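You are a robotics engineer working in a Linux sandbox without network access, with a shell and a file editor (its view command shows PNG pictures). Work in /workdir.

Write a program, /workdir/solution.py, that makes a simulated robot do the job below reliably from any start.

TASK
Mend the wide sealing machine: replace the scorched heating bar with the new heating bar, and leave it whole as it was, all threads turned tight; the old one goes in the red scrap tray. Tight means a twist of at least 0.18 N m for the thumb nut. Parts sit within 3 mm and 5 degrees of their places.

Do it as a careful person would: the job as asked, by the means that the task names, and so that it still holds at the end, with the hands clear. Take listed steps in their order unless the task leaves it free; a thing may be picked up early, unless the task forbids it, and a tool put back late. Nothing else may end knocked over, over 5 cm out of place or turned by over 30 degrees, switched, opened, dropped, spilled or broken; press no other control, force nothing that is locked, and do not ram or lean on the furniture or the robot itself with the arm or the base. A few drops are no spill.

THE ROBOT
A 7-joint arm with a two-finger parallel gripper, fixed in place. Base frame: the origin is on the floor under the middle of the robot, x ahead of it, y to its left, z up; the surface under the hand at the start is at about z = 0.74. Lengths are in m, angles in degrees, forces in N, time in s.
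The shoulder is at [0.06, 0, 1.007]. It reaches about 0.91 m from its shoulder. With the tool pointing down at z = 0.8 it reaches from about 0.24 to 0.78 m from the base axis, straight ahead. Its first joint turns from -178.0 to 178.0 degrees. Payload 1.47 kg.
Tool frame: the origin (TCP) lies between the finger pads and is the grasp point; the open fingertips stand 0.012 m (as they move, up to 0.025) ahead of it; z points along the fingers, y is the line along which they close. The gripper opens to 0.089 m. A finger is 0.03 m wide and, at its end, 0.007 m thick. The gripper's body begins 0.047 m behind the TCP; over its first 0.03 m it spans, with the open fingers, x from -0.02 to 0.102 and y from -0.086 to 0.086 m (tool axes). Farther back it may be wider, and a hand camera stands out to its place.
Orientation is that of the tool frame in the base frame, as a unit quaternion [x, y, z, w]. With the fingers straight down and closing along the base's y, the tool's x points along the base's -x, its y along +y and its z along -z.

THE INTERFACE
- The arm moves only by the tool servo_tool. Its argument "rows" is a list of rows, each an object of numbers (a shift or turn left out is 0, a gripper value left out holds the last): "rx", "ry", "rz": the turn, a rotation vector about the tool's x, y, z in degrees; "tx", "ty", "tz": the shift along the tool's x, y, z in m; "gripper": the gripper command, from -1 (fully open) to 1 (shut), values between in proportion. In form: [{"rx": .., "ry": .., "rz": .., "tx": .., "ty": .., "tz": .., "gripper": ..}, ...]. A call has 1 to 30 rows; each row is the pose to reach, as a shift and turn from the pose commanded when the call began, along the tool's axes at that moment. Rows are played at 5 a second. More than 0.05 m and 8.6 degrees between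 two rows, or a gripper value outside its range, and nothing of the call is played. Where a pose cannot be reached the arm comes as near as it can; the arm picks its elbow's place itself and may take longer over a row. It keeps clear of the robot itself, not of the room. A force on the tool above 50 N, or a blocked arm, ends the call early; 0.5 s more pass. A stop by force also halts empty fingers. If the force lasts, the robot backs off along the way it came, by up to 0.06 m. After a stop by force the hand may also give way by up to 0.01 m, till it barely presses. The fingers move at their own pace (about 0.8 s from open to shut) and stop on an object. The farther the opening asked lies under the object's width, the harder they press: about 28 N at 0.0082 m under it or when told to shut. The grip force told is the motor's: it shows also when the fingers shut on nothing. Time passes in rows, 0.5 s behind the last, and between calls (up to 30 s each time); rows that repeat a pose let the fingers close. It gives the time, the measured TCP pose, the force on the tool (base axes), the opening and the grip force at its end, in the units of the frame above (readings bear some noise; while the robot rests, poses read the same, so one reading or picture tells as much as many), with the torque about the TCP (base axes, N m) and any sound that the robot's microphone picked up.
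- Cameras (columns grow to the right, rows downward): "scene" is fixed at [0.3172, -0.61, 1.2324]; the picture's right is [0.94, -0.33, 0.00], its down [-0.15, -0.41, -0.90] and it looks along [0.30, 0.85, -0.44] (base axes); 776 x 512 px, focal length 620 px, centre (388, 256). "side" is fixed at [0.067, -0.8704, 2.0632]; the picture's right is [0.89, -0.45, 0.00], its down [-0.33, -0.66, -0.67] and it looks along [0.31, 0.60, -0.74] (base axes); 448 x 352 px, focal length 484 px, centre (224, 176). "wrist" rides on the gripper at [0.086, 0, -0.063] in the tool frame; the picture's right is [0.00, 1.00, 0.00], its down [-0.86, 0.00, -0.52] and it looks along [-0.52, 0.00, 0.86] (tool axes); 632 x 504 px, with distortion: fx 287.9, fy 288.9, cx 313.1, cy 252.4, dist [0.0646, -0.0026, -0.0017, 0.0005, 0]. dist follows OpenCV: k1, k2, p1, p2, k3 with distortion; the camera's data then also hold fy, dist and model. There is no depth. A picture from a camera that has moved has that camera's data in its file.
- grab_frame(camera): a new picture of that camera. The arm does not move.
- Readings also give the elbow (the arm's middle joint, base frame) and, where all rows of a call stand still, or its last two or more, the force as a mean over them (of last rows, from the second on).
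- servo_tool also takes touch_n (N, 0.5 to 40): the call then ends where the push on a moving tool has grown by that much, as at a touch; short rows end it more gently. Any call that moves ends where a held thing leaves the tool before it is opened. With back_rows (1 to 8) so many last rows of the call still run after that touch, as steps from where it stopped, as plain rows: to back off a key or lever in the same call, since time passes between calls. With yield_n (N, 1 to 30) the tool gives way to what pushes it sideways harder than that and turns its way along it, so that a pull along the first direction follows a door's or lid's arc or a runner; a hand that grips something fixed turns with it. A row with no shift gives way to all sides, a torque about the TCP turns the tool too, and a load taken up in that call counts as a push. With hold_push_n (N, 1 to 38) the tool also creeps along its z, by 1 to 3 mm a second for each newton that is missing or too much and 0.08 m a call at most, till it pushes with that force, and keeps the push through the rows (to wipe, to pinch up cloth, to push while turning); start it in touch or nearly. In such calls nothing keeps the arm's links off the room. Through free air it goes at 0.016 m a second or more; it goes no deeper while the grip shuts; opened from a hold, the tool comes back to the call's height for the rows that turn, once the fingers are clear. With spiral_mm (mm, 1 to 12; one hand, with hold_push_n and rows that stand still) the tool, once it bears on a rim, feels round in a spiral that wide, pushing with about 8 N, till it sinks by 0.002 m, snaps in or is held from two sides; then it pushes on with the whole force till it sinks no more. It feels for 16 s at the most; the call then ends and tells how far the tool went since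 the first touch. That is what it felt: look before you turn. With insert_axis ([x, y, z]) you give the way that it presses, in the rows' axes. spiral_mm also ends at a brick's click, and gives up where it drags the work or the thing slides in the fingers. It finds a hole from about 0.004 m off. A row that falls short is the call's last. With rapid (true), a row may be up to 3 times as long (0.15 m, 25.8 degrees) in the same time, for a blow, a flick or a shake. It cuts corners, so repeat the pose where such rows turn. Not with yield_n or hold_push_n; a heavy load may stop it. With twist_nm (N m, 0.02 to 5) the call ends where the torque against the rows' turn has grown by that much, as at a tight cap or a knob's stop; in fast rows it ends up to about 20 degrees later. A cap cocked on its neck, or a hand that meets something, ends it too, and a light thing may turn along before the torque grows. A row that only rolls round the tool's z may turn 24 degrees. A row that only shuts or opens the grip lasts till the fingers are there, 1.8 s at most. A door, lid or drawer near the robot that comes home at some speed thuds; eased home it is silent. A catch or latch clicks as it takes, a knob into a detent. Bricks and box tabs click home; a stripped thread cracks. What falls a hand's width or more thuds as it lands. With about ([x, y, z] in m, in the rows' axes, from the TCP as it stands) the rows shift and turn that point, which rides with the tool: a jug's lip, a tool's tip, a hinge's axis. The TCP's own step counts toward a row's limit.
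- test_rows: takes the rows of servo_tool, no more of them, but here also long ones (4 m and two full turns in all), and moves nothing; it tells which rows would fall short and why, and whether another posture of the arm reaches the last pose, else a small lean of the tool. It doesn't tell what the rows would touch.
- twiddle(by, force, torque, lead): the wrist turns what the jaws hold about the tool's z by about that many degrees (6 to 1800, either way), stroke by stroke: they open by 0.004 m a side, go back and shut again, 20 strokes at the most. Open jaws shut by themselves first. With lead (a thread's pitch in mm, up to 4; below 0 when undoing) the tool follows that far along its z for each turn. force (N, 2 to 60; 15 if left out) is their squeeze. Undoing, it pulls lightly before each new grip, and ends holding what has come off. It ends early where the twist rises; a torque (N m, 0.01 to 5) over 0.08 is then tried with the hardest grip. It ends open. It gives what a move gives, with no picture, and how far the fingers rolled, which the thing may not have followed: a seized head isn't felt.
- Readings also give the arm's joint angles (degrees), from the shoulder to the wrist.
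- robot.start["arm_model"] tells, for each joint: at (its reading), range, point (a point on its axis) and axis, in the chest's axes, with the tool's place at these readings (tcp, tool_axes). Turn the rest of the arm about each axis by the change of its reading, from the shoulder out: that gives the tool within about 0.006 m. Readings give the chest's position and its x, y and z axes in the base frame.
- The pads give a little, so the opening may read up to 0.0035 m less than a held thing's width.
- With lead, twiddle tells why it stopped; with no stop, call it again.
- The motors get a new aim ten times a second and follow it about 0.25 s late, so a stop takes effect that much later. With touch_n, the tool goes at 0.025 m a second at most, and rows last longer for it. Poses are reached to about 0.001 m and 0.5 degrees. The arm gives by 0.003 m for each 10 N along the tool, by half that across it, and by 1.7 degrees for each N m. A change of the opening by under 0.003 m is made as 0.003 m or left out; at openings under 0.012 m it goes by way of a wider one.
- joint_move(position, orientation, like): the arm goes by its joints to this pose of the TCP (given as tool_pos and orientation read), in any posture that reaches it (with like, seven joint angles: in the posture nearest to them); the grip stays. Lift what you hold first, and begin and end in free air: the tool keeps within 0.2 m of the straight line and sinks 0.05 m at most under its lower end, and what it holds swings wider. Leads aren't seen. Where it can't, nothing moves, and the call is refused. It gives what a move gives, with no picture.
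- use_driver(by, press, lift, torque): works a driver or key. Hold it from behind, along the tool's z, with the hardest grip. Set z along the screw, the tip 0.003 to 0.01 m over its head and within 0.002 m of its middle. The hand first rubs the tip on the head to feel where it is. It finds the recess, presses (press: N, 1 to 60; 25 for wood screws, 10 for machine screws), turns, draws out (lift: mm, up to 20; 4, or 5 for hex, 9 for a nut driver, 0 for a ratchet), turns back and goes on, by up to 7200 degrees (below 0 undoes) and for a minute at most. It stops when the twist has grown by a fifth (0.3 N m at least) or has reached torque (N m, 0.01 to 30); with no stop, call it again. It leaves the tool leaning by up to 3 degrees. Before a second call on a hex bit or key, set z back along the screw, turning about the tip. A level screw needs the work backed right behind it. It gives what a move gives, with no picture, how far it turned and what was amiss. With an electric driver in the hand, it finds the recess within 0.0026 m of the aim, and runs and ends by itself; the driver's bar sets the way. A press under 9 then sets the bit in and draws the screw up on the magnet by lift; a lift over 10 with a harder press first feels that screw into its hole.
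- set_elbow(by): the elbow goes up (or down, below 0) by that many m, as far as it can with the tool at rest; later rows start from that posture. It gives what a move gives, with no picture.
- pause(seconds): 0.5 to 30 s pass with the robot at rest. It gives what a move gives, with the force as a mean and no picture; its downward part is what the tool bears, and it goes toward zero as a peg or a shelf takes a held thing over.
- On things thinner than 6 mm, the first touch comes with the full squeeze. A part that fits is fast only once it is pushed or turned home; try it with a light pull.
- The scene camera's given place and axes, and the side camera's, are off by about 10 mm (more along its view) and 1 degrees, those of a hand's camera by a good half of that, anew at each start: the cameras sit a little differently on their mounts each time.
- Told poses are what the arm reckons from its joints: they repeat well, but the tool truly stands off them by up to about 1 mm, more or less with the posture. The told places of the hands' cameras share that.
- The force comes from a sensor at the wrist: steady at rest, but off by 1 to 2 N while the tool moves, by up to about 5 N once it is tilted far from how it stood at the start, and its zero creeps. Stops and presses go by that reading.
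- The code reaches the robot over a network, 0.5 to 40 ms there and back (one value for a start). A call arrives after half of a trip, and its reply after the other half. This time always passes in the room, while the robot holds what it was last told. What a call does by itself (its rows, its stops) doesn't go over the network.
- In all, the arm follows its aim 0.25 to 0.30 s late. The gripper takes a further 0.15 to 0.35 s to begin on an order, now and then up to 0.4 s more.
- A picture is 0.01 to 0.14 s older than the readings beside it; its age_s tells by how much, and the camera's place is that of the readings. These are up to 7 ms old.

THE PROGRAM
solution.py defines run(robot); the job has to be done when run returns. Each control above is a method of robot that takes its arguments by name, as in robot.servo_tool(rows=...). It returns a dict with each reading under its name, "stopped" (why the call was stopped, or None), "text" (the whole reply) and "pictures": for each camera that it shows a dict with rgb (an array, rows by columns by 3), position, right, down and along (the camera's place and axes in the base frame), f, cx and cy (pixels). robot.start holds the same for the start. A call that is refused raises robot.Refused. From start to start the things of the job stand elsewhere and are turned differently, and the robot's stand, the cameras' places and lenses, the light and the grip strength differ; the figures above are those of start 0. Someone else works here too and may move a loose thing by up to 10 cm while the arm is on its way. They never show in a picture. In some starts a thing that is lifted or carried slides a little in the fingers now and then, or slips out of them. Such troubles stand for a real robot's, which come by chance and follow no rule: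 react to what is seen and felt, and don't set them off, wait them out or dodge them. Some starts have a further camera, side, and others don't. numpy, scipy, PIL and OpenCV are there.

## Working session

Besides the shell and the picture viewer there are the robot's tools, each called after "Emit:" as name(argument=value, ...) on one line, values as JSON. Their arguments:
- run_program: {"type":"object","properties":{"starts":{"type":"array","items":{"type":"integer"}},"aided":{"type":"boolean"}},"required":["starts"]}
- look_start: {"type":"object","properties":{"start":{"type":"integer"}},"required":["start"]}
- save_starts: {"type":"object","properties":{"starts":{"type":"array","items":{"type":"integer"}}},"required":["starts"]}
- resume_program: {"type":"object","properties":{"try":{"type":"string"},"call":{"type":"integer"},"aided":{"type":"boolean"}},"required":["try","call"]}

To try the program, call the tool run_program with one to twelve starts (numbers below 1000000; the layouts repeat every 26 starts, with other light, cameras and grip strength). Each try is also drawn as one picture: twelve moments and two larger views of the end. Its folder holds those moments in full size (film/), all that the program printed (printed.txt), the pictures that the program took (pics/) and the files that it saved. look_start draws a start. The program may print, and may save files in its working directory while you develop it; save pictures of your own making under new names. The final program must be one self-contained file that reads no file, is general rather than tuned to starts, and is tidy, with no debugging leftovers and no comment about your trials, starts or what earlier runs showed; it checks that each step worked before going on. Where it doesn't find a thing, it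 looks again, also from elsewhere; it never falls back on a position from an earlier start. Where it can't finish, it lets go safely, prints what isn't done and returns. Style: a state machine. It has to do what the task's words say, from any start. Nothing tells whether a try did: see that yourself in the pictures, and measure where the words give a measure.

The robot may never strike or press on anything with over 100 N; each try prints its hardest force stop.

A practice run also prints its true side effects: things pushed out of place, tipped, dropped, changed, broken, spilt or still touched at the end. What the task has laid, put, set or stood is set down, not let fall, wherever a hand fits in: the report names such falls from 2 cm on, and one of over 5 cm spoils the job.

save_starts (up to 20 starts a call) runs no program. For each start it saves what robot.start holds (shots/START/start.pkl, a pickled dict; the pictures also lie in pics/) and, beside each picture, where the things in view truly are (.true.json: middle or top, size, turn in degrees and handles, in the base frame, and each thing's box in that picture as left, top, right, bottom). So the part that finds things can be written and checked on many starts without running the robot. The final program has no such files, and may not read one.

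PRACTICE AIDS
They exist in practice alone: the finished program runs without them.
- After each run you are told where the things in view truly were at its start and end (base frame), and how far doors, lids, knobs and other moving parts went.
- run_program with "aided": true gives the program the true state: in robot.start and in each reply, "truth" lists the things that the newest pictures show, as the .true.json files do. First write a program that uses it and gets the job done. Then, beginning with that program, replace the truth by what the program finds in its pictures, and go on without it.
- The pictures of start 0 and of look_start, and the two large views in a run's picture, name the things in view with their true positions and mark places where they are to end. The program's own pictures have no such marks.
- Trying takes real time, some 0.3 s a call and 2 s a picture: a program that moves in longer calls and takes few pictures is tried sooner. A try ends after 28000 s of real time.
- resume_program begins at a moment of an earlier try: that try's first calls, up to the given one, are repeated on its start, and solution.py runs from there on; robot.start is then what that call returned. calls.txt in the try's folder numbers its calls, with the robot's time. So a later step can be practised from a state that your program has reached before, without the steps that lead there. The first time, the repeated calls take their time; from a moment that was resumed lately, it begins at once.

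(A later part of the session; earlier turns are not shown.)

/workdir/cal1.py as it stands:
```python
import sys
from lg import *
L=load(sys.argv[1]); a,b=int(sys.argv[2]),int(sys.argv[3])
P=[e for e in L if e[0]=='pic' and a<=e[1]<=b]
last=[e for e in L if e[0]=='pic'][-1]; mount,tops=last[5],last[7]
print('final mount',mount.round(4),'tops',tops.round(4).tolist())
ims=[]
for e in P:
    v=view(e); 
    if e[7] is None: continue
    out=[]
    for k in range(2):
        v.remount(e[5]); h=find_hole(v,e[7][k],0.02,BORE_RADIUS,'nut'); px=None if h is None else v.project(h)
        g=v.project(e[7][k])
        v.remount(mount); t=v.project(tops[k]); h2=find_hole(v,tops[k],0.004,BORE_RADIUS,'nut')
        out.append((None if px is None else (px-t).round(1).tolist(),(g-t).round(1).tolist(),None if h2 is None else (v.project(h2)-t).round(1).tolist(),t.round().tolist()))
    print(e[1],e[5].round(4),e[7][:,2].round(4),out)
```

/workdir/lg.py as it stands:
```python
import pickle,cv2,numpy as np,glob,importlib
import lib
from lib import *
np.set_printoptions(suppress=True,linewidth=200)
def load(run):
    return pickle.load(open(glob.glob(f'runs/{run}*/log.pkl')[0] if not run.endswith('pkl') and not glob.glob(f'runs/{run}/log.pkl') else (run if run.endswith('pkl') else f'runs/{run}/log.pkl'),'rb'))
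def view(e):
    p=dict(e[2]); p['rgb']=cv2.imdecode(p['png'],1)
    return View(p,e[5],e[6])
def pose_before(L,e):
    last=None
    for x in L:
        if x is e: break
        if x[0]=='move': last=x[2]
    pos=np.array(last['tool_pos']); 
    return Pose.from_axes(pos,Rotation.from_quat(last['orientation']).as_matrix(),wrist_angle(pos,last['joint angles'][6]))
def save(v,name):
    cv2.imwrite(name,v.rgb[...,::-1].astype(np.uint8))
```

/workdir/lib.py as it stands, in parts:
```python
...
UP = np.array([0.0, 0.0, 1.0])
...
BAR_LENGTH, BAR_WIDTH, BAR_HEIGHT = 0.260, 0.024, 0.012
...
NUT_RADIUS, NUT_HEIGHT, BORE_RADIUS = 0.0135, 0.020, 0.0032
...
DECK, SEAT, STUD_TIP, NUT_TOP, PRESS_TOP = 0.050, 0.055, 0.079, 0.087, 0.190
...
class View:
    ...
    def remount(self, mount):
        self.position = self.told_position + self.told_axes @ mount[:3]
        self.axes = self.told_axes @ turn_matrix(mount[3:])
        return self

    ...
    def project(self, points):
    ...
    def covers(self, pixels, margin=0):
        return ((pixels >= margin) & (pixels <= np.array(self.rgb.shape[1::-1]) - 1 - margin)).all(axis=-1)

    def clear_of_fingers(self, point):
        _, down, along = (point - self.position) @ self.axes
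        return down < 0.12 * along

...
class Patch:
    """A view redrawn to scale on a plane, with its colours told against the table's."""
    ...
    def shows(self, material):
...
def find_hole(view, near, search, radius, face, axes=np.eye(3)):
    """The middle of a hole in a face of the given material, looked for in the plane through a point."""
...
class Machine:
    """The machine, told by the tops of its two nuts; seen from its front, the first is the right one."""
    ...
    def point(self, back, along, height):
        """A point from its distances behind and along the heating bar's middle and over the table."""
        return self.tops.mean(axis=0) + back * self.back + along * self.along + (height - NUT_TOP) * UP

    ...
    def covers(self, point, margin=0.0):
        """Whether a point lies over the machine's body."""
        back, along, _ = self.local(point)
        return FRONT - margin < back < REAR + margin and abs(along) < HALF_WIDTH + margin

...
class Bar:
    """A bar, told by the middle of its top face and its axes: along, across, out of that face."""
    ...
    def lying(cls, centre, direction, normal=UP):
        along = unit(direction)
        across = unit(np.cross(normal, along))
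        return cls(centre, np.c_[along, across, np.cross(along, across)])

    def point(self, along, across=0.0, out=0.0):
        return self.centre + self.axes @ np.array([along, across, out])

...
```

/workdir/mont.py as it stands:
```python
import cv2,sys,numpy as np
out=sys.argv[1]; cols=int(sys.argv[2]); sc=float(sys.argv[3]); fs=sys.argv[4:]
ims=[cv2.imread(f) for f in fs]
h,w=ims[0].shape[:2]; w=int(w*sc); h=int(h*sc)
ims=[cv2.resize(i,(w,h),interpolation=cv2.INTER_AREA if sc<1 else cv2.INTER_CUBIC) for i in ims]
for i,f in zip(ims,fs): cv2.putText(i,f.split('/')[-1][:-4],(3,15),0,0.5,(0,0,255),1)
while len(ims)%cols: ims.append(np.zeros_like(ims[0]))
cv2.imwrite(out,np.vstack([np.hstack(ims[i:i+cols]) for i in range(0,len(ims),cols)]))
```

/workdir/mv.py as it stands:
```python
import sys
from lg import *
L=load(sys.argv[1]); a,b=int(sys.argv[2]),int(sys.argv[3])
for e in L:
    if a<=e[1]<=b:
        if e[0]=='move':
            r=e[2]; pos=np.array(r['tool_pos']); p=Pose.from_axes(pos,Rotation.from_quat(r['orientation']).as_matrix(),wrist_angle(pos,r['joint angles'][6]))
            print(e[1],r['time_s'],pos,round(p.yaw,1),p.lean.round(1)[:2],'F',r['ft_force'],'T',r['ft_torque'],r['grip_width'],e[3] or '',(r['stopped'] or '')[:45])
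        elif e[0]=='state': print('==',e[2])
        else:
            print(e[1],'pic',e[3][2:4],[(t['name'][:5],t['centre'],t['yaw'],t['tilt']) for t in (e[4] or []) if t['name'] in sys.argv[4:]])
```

```bash
cd /workdir; cat runs/020_start24/states.txt runs/020_start35/states.txt; python3 cal1.py 020_start24 0 36 | cut -c1-250; python3 mv.py 020_start24 372 385 | grep pic
```

```text
find_machine@0 calibrate@5 recover@34 find_machine@37 calibrate@42 survey@71 undo_nut@78 park_nut@117 find_nut@129 undo_nut@132 park_nut@172 find_nut@184 take_bar@187 scrap_old_bar@197 take_bar@211 recover@219 take_bar@222 seat_new_bar@235 lower_new_bar@255 take_nut@259 start_nut@266 tighten_nut@275 snug_nut@307 take_nut@317 start_nut@324 tighten_nut@333 snug_nut@365 inspect@372 recover@377 inspect@380
find_machine@0 calibrate@2 survey@30 undo_nut@37 park_nut@78 find_nut@90 undo_nut@93 park_nut@133 find_nut@145 take_bar@148 scrap_old_bar@158 take_bar@172 seat_new_bar@182 lower_new_bar@208 recover@214 take_bar@217 recover@222 take_bar@225 seat_new_bar@235 lower_new_bar@259 take_nut@263 start_nut@270 tighten_nut@278 snug_nut@312 take_nut@320 start_nut@327 tighten_nut@335 snug_nut@367 inspect@374
final mount [ 0.001  -0.002   0.0001 -0.0705  0.4855  0.2039] tops [[0.629, -0.1373, 0.8261], [0.63, 0.0987, 0.8263]]
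7 [0. 0. 0. 0. 0. 0.] [0.827 0.827] [([-0.2, -0.1], [-5.1, -7.7], [-0.2, -0.1], [318.0, 331.0]), ([0.3, -0.4], [-3.4, 1.0], [0.3, -0.4], [317.0, 87.0])]
10 [-0.      0.     -0.     -0.0006  0.      0.    ] [0.827 0.827] [([0.1, 0.6], [-1.8, -0.2], [0.1, 0.6], [315.0, 457.0]), ([0.5, 0.3], [-2.9, -1.5], [0.5, 0.3], [314.0, 90.0])]
14 [ 0.     -0.0002  0.0001 -0.203   0.4224  0.2473] [0.8277 0.8277] [([-0.0, -0.1], [-0.1, -0.3], [-0.0, -0.1], [311.0, 309.0]), ([-0.2, -0.2], [0.3, 0.2], [-0.2, -0.2], [310.0, 140.0])]
17 [ 0.      0.0002  0.0009 -0.2126  0.6317 -0.044 ] [0.8273 0.8273] [([0.0, -0.1], [-0.2, 0.1], [-0.0, -0.1], [310.0, 329.0]), ([-0.0, -0.3], [0.1, -1.3], [-0.0, -0.3], [310.0, 75.0])]
19 [ 0.0006 -0.0025  0.0004 -0.1834  0.6371  0.0066] [0.8261 0.8262] [([0.1, -0.4], [-0.0, -0.2], [0.1, -0.4], [437.0, 195.0]), (None, [-0.4, -0.4], None, [180.0, 195.0])]
21 [ 0.0006 -0.0024  0.0004 -0.1803  0.6368  0.0069] [0.8262 0.8262] [([0.2, -0.2], [0.2, -0.3], [0.2, -0.2], [450.0, 198.0]), (None, [-0.4, -0.6], None, [166.0, 197.0])]
24 [ 0.0006 -0.0024  0.0003 -0.1804  0.6375  0.0051] [0.8262 0.8262] [([-0.3, -0.1], [-0.4, -0.6], [-0.3, -0.1], [310.0, 78.0]), (None, [-0.5, -0.3], None, [310.0, 332.0])]
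27 [ 0.0004 -0.0026  0.0004 -0.179   0.6602 -0.0431] [0.8261 0.8261] [([0.1, 0.7], [-0.6, 0.1], [0.1, 0.7], [309.0, 144.0]), ([2.6, -7.1], [-0.4, -0.2], None, [309.0, 311.0])]
31 [ 0.0005 -0.0025  0.0002 -0.181   0.5866  0.148 ] [0.8264 0.8263] [([-0.5, 0.2], [0.3, 1.4], [-0.5, 0.2], [307.0, 89.0]), ([4.3, -13.4], [0.2, -0.1], None, [311.0, 458.0])]
34 [ 0.001  -0.0021  0.     -0.1273  0.5124  0.1925] [0.8265 0.8264] [([0.1, 0.4], [-0.2, -0.1], [0.1, 0.4], [310.0, 81.0]), ([0.5, -14.3], [-0.2, -0.2], None, [311.0, 329.0])]
375 pic ['look_over', 'search'] []
377 pic ['look_over', 'inspect'] []
383 pic ['look_over', 'search'] []
385 pic ['look_over', 'inspect'] []
```

```bash
cd /workdir; cat > crop.py <<'E'
import sys
from lg import *
L=load(sys.argv[1]); ims=[]
for spec in sys.argv[2:]:
    n,k=map(int,spec.split(':'))
    e=[e for e in L if e[0]=='pic' and e[1]==n][0]; last=[e for e in L if e[0]=='pic'][-1]
    v=view(e).remount(last[5]); t=v.project(last[7][k]); h=find_hole(v,last[7][k],0.004,BORE_RADIUS,'nut')
    x,y=int(t[0])-25,int(t[1])-25
    im=cv2.resize(cv2.getRectSubPix(v.rgb,(51,51),(x+25,y+25))[...,::-1].astype(np.uint8),None,fx=6,fy=6,interpolation=cv2.INTER_CUBIC)
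    cv2.circle(im,tuple(int(q) for q in (t-[x,y]+0.5)*6),2,(0,0,255),-1)
    if h is not None: cv2.circle(im,tuple(int(q) for q in (v.project(h)-[x,y]+0.5)*6),2,(0,255,0),-1)
    p=Patch(v,last[7][k],0.012,0.0004,blur=0.0006); d=np.linalg.norm(p.points-last[7][k],axis=-1); m=(d>0.0051)&(d<0.0083)
    print(spec,h is not None,v.table_colour,'light',np.percentile(p.light[m],[5,50,95]).round(2),'red',np.percentile(p.red[m],[5,50,95]).round(2),'blue',np.percentile(p.blue[m],[5,50,95]).round(2),p.shows('nut')[m].mean().round(2))
    ims.append(im)
cv2.imwrite('v/m.png',np.hstack(ims))
E
python3 crop.py 020_start24 19:0 19:1 24:1 34:1 377:0 377:1
```

```text
19:0 True [122.89844 139.5625  121.71094] light [-0.45 -0.44 -0.42] red [0.09 0.1  0.11] blue [0.09 0.1  0.11] 0.94
19:1 False [122.89844 139.5625  121.71094] light [-0.38 -0.36 -0.34] red [0.1  0.11 0.11] blue [0.09 0.1  0.11] 0.0
24:1 False [122.89844 139.5625  121.71094] light [-0.38 -0.37 -0.35] red [0.09 0.1  0.11] blue [0.1  0.1  0.11] 0.0
34:1 False [122.89844 139.5625  121.71094] light [-0.42 -0.38 -0.36] red [0.1  0.11 0.12] blue [0.09 0.1  0.11] 0.07
377:0 True [122.89844 139.5625  121.71094] light [-0.57 -0.54 -0.52] red [0.08 0.09 0.1 ] blue [0.1  0.11 0.11] 1.0
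377:1 False [122.89844 139.5625  121.71094] light [-0.41 -0.4  -0.38] red [0.1  0.1  0.11] blue [0.09 0.1  0.11] 0.0
```

View /workdir/v/m.png

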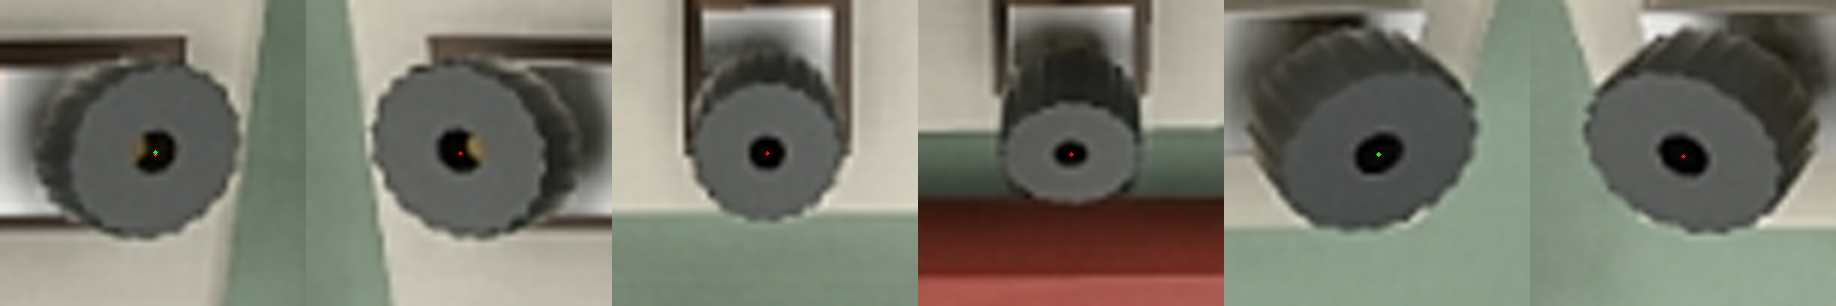

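```bash
cd /workdir; cat > t_col.py <<'E'
import sys,glob
from lg import *
from collections import defaultdict
seen=set(); rows=[]
for run in sorted(glob.glob(sys.argv[1])):
    s=run.split('start')[1]
    L=load(run.split('/')[1]); last=[e for e in L if e[0]=='pic'][-1]; m=Machine(last[7]); st=''
    D=defaultdict(list)
    def add(name,v,c,half,axes=np.eye(3),ring=None):
        if not v.clear_of_fingers(c) or not v.covers(v.project(c),15): return
        p=Patch(v,c,half,0.001,axes,blur=0.0006); k=p.seen.copy()
        if ring: d=np.linalg.norm(p.points-c,axis=-1); k&=(d>ring[0])&(d<ring[1])
        D[name].append([np.median(x[k]) for x in (p.light,p.red,p.blue)])
    seat=Bar.lying(m.point(0,0,SEAT+BAR_HEIGHT),m.along)
    for e in L:
        if e[0]=='state': st=e[2]
        if e[0]!='pic' or e[6] is None: continue
        v=view(e).remount(last[5]); v.table_colour=last[6]
        if st=='calibrate' or (st=='inspect' and 'inspect' in e[3][2:4]):
            for t in m.tops: add('nut',v,t,0.01,ring=(0.0051,0.0083))
            add('scor' if st=='calibrate' else 'gold',v,seat.centre,(0.08,0.008),seat.axes)
            add('cream',v,m.point(0.04,0,DECK),(0.05,0.01),seat.axes)
            add('table',v,m.point(-0.12,0,0),0.02)
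        if st=='take_nut' and 'held_bore' not in e[3] and e[4]:
            for t in e[4]:
                if t['name']=='thumb nut' and t['centre'][2]<0.76: add('pnut',v,np.array(t['centre'])+UP*0.01,0.01,ring=(0.0051,0.0083))
        if st=='lower_new_bar':
            for sg in (-1,1): add('silver',v,seat.point(sg*0.107),(0.003,0.008),seat.axes)
    rows.append((s,D))
for name in ('nut','pnut','scor','gold','silver','cream','table'):
    lo=np.array([np.min(D[name],axis=0) for s,D in rows if D[name]]); hi=np.array([np.max(D[name],axis=0) for s,D in rows if D[name]])
    print(name,len(lo))
    for i,c in enumerate(('light','red','blue')):
        print('   ',c,'lowest',np.sort(lo[:,i])[:4].round(2),'median',np.median((lo+hi)[:,i]/2).round(2),'highest',np.sort(hi[:,i])[-5:].round(2))
E
python3 t_col.py 'runs/0[12][570]_*'
```

```text
Traceback (most recent call last):
  File "/workdir/t_col.py", line 7, in <module>
    L=load(run.split('/')[1]); last=[e for e in L if e[0]=='pic'][-1]; m=Machine(last[7]); st=''
  File "/workdir/lg.py", line 6, in load
    return pickle.load(open(glob.glob(f'runs/{run}*/log.pkl')[0] if not run.endswith('pkl') and not glob.glob(f'runs/{run}/log.pkl') else (run if run.endswith('pkl') else f'runs/{run}/log.pkl'),'rb'))
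                            ~~~~~~~~~~~~~~~~~~~~~~~~~~~~~~~~~^^^
IndexError: list index out of range
```

```bash
cd /workdir; sed -i 's/for run in sorted(glob.glob(sys.argv\[1\])):/for run in sorted(sum((glob.glob(f"runs\/{a}_*") for a in sys.argv[1:]),[])):/' t_col.py; python3 t_col.py 015 017 020
```

```text
nut 28
    light lowest [-0.98 -0.95 -0.92 -0.91] median -0.65 highest [-0.42 -0.41 -0.4  -0.37 -0.34]
    red lowest [0.07 0.08 0.08 0.08] median 0.09 highest [0.11 0.11 0.11 0.11 0.11]
    blue lowest [0.08 0.08 0.08 0.08] median 0.1 highest [0.11 0.11 0.11 0.11 0.12]
pnut 3
    light lowest [-0.89 -0.81 -0.58] median -0.77 highest [-0.81 -0.65 -0.58]
    red lowest [0.06 0.11 0.11] median 0.11 highest [0.1  0.11 0.11]
    blue lowest [0.03 0.08 0.09] median 0.08 highest [0.08 0.09 0.09]
scor 28
    light lowest [-1.04 -1.04 -1.01 -1.  ] median -0.83 highest [-0.64 -0.63 -0.61 -0.6  -0.52]
    red lowest [0.24 0.25 0.25 0.25] median 0.29 highest [0.32 0.32 0.32 0.32 0.34]
    blue lowest [-0.09 -0.08 -0.08 -0.08] median -0.04 highest [-0.01 -0.   -0.    0.    0.01]
gold 27
    light lowest [-0.05 -0.04 -0.04 -0.01] median 0.05 highest [0.12 0.12 0.13 0.15 0.21]
    red lowest [0.25 0.25 0.25 0.26] median 0.27 highest [0.27 0.27 0.27 0.28 0.28]
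    blue lowest [-0.28 -0.27 -0.26 -0.26] median -0.26 highest [-0.25 -0.25 -0.25 -0.25 -0.25]
silver 26
    light lowest [-0.22 -0.1  -0.07 -0.05] median 0.08 highest [0.17 0.21 0.22 0.23 0.25]
    red lowest [0.1  0.12 0.12 0.12] median 0.13 highest [0.13 0.13 0.13 0.13 0.13]
    blue lowest [0.08 0.09 0.09 0.09] median 0.1 highest [0.1  0.11 0.11 0.11 0.11]
cream 28
    light lowest [-0.02  0.01  0.01  0.02] median 0.14 highest [0.28 0.31 0.31 0.32 0.34]
    red lowest [0.12 0.12 0.13 0.14] median 0.15 highest [0.15 0.15 0.16 0.16 0.16]
    blue lowest [0.02 0.02 0.02 0.02] median 0.03 highest [0.04 0.05 0.05 0.05 0.05]
table 28
    light lowest [-0.11 -0.11 -0.1  -0.09] median 0.02 highest [0.17 0.19 0.2  0.21 0.22]
    red lowest [-0.02 -0.02 -0.02 -0.01] median -0.0 highest [0.   0.01 0.01 0.01 0.01]
    blue lowest [-0.01 -0.01 -0.01 -0.01] median 0.0 highest [0.01 0.01 0.01 0.01 0.01]
```

```bash
cd /workdir; python3 mv.py 020_start35 200 236 'new heating bar' | cut -c1-170; cat t7.py
```

```text
200 pic ['held_bar', 'line_up'] [('new h', [0.579, 0.078, 0.827], -90.0, 1)]
201 395.7 [0.5778 0.1648 0.8571] 271.5 [-0.4 10.3] F [0.0, -0.1, -1.7] T [0.14, -0.01, 0.0] 0.024  
202 396.7 [0.5807 0.1611 0.8528] 269.8 [-0.2 10.2] F [-0.4, -0.4, -1.7] T [0.16, -0.07, -0.01] 0.024  
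203 pic ['held_bar', 'line_up'] [('new h', [0.58, 0.081, 0.828], -90.0, 2)]
204 398.0 [0.5764 0.165  0.8553] 271.7 [-0.3  9.6] F [-0.2, -0.3, -1.6] T [0.16, -0.03, -0.02] 0.024  
205 398.9 [0.58   0.1616 0.8516] 270.0 [-0.2  9.5] F [-0.4, -0.3, -1.3] T [0.17, -0.07, -0.01] 0.024  
206 pic ['held_bar', 'line_up'] [('new h', [0.58, 0.081, 0.828], -90.0, 1)]
207 401.8 [0.5803 0.1611 0.8425] 270.1 [-0.2  9.7] F [-0.1, -0.6, -1.6] T [0.15, -0.05, 0.0] 0.024 {'touch_n': 10} 
208 pic ['held_bar', 'seat_new_bar'] [('new h', [0.58, 0.081, 0.819], -90.0, 1)]
== lower_new_bar
209 403.7 [0.5802 0.1614 0.8314] 270.0 [-0.2  8.9] F [0.1, -0.1, 0.5] T [-0.19, -0.08, 0.08] 0.024 {'touch_n': 6} stopped in row 6: the force on the tool chang
210 404.8 [0.5806 0.1608 0.8296] 269.8 [-0.3 10.1] F [-0.1, -0.8, -2.0] T [0.17, -0.03, -0.01] 0.024 {'touch_n': 6} stopped in row 3: the force on the tool chang
211 406.0 [0.58   0.1611 0.8236] 269.9 [-0.1  9.7] F [0.4, -2.6, -0.9] T [0.0, -0.09, 0.05] 0.024 {'touch_n': 6} 
212 407.4 [0.5798 0.1625 0.8238] 270.1 [-0.2  9.9] F [-0.4, -0.2, -0.2] T [0.03, -0.08, -0.01] 0.0336  
213 408.7 [0.5797 0.1615 0.8737] 270.1 [-0.2  9.9] F [-0.2, -0.1, 0.0] T [0.0, -0.05, -0.01] 0.0336  
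214 pic ['lower_new_bar', 'g'] [('new h', [0.579, 0.081, 0.801], -90.0, 0)]
== recover
215 409.8 [0.5797 0.1616 0.8736] 270.1 [-0.2  9.9] F [0.1, -0.1, 0.3] T [0.0, -0.01, 0.0] 0.0364  
216 411.2 [0.5794 0.1622 0.924 ] 270.1 [-0.2  9.9] F [-0.2, -0.1, -0.1] T [0.02, -0.05, -0.01] 0.0364  
217 412.4 [0.5797 0.1617 0.9806] 270.2 [0.1 0.2] F [-0.2, -0.4, 0.0] T [0.04, -0.04, 0.0] 0.0364  
== take_bar
218 413.6 [0.5792 0.1616 1.0208] 270.2 [0.1 0.2] F [-0.1, -0.4, -0.2] T [0.05, -0.01, -0.01] 0.0364  
219 415.3 [0.5792 0.1109 1.02  ] 270.0 [ 0.2 -0. ] F [-0.3, -0.4, 0.1] T [0.05, -0.05, 0.01] 0.0888  
220 pic ['look_over', 'search'] [('new h', [0.579, 0.081, 0.801], -90.0, 0)]
221 417.9 [0.5799 0.1146 0.8914] 269.9 [0.3 9.7] F [-0.5, -0.3, 0.2] T [0.02, -0.09, -0.01] 0.0332  
222 pic ['take_bar', 'g'] [('new h', [0.579, 0.081, 0.801], -90.0, 0)]
== recover
223 419.6 [0.5799 0.1147 0.8915] 269.9 [0.3 9.7] F [-0.6, -0.2, 0.1] T [0.0, -0.1, -0.01] 0.0372  
224 421.0 [0.5797 0.1148 0.9415] 269.9 [0.3 9.7] F [-0.3, -0.4, -0.2] T [0.03, -0.05, 0.0] 0.0376  
225 422.2 [0.5798 0.1148 0.9793] 269.9 [-0.1  0.2] F [-0.1, -0.5, 0.3] T [0.06, -0.01, -0.01] 0.0372  
== take_bar
226 423.4 [0.5791 0.1149 1.0196] 269.9 [-0.2  0.2] F [-0.3, -0.5, -0.1] T [0.05, -0.05, 0.0] 0.0372  
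227 424.9 [0.5803 0.1125 1.0191] 269.8 [ 0.  -0.2] F [-0.3, -0.3, 0.2] T [0.04, -0.05, 0.0] 0.0888  
228 pic ['look_over', 'search'] [('new h', [0.579, 0.081, 0.801], -90.0, 0)]
229 427.4 [0.5802 0.1157 0.8985] 269.9 [-0.3  0.5] F [-0.1, -0.3, 0.5] T [0.04, -0.03, 0.0] 0.0328  
230 pic ['take_bar', 'g'] [('new h', [0.579, 0.081, 0.801], -90.0, 0)]
231 430.9 [0.5795 0.1159 0.8479] 269.9 [-0.3  0.5] F [0.0, -0.6, 0.1] T [0.09, -0.01, 0.01] 0.0328 {'touch_n': 6} 
232 pic ['take_bar', 'g'] [('new h', [0.579, 0.081, 0.801], -90.0, 0)]
233 433.2 [0.58   0.116  0.8224] 269.9 [-0.2 -0. ] F [0.0, -0.3, 0.0] T [0.04, -0.01, 0.01] 0.0328 {'touch_n': 6} 
234 434.8 [0.5799 0.116  0.8224] 269.9 [-0.2 -0. ] F [-0.3, 0.0, 0.7] T [0.07, 0.01, 0.05] 0.024  
235 437.6 [0.5799 0.1164 0.8586] 270.0 [-0.1  0.2] F [0.2, -0.3, -1.8] T [0.09, 0.02, 0.01] 0.024 {'touch_n': 10} 
== seat_new_bar
236 pic ['held_bar', 'carry_bar'] [('new h', [0.579, 0.081, 0.837], -90.0, 0)]
from lg import *
import lib,sys,os
ims=[]
for spec in sys.argv[1:]:
    run,n,sl=spec.split(':'); L=load(run)
    e=[e for e in L if e[0]=='pic' and e[1]==int(n)][0]
    v=view(e); p=pose_before(L,e)
    t=[t for t in e[4] if t['name']==('new heating bar' if sl=='gold' else 'scorched heating bar')][0]
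    g=Bar.lying(np.array(t['centre'])+UP*0.006,level(t['yaw']))
    b,share=match_outline(v,match_colours(v,g,sl,0.02))
    marks,ways=bar_outline(); P=b.centre+marks@b.axes.T
    found,cw=find_edges(v,P,ways@b.axes.T,b.axes[:,2],0.001); px=v.project(P)
    miss=((found-px)*cw).sum(1)
    im=cv2.resize(v.rgb[...,::-1].astype(np.uint8),None,fx=2,fy=2,interpolation=cv2.INTER_CUBIC)
    for q,m,w in zip(px,miss,ways):
        if v.covers(q):
            c=(0,255,0) if abs(m)<0.8 else (0,0,255) if m==m else (255,0,0)
            cv2.circle(im,tuple((2*q+0.5).astype(int)),2,c,-1)
            if abs(m)>=0.8: cv2.putText(im,f'{m:.1f}',tuple((2*q).astype(int)+[5,0]),0,0.35,c,1)
    print(spec,share,((b.centre-g.centre)*1000).round(1),(b.axes[2,0]*57.3).round(1))
    f=f'v/r{n}.png'; cv2.imwrite(f,im[:,400:900]); ims.append(f)
os.system('python3 mont.py v/m.png 4 1 '+' '.join(ims))
```

```bash
cd /workdir; python3 t7.py 020_start35:214:gold 020_start35:220:gold 020_start35:222:gold 020_start35:203:gold
```

```text
020_start35:214:gold 0.8666666666666667 [0.4 0.9 0.7] -0.1
020_start35:220:gold 0.9166666666666666 [ 0.5 -0.   0.5] -0.6
020_start35:222:gold 0.9 [0.3 0.2 0.3] -0.3
020_start35:203:gold 0.6333333333333333 [ 0.  -0.7 -0.5] -0.4
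```

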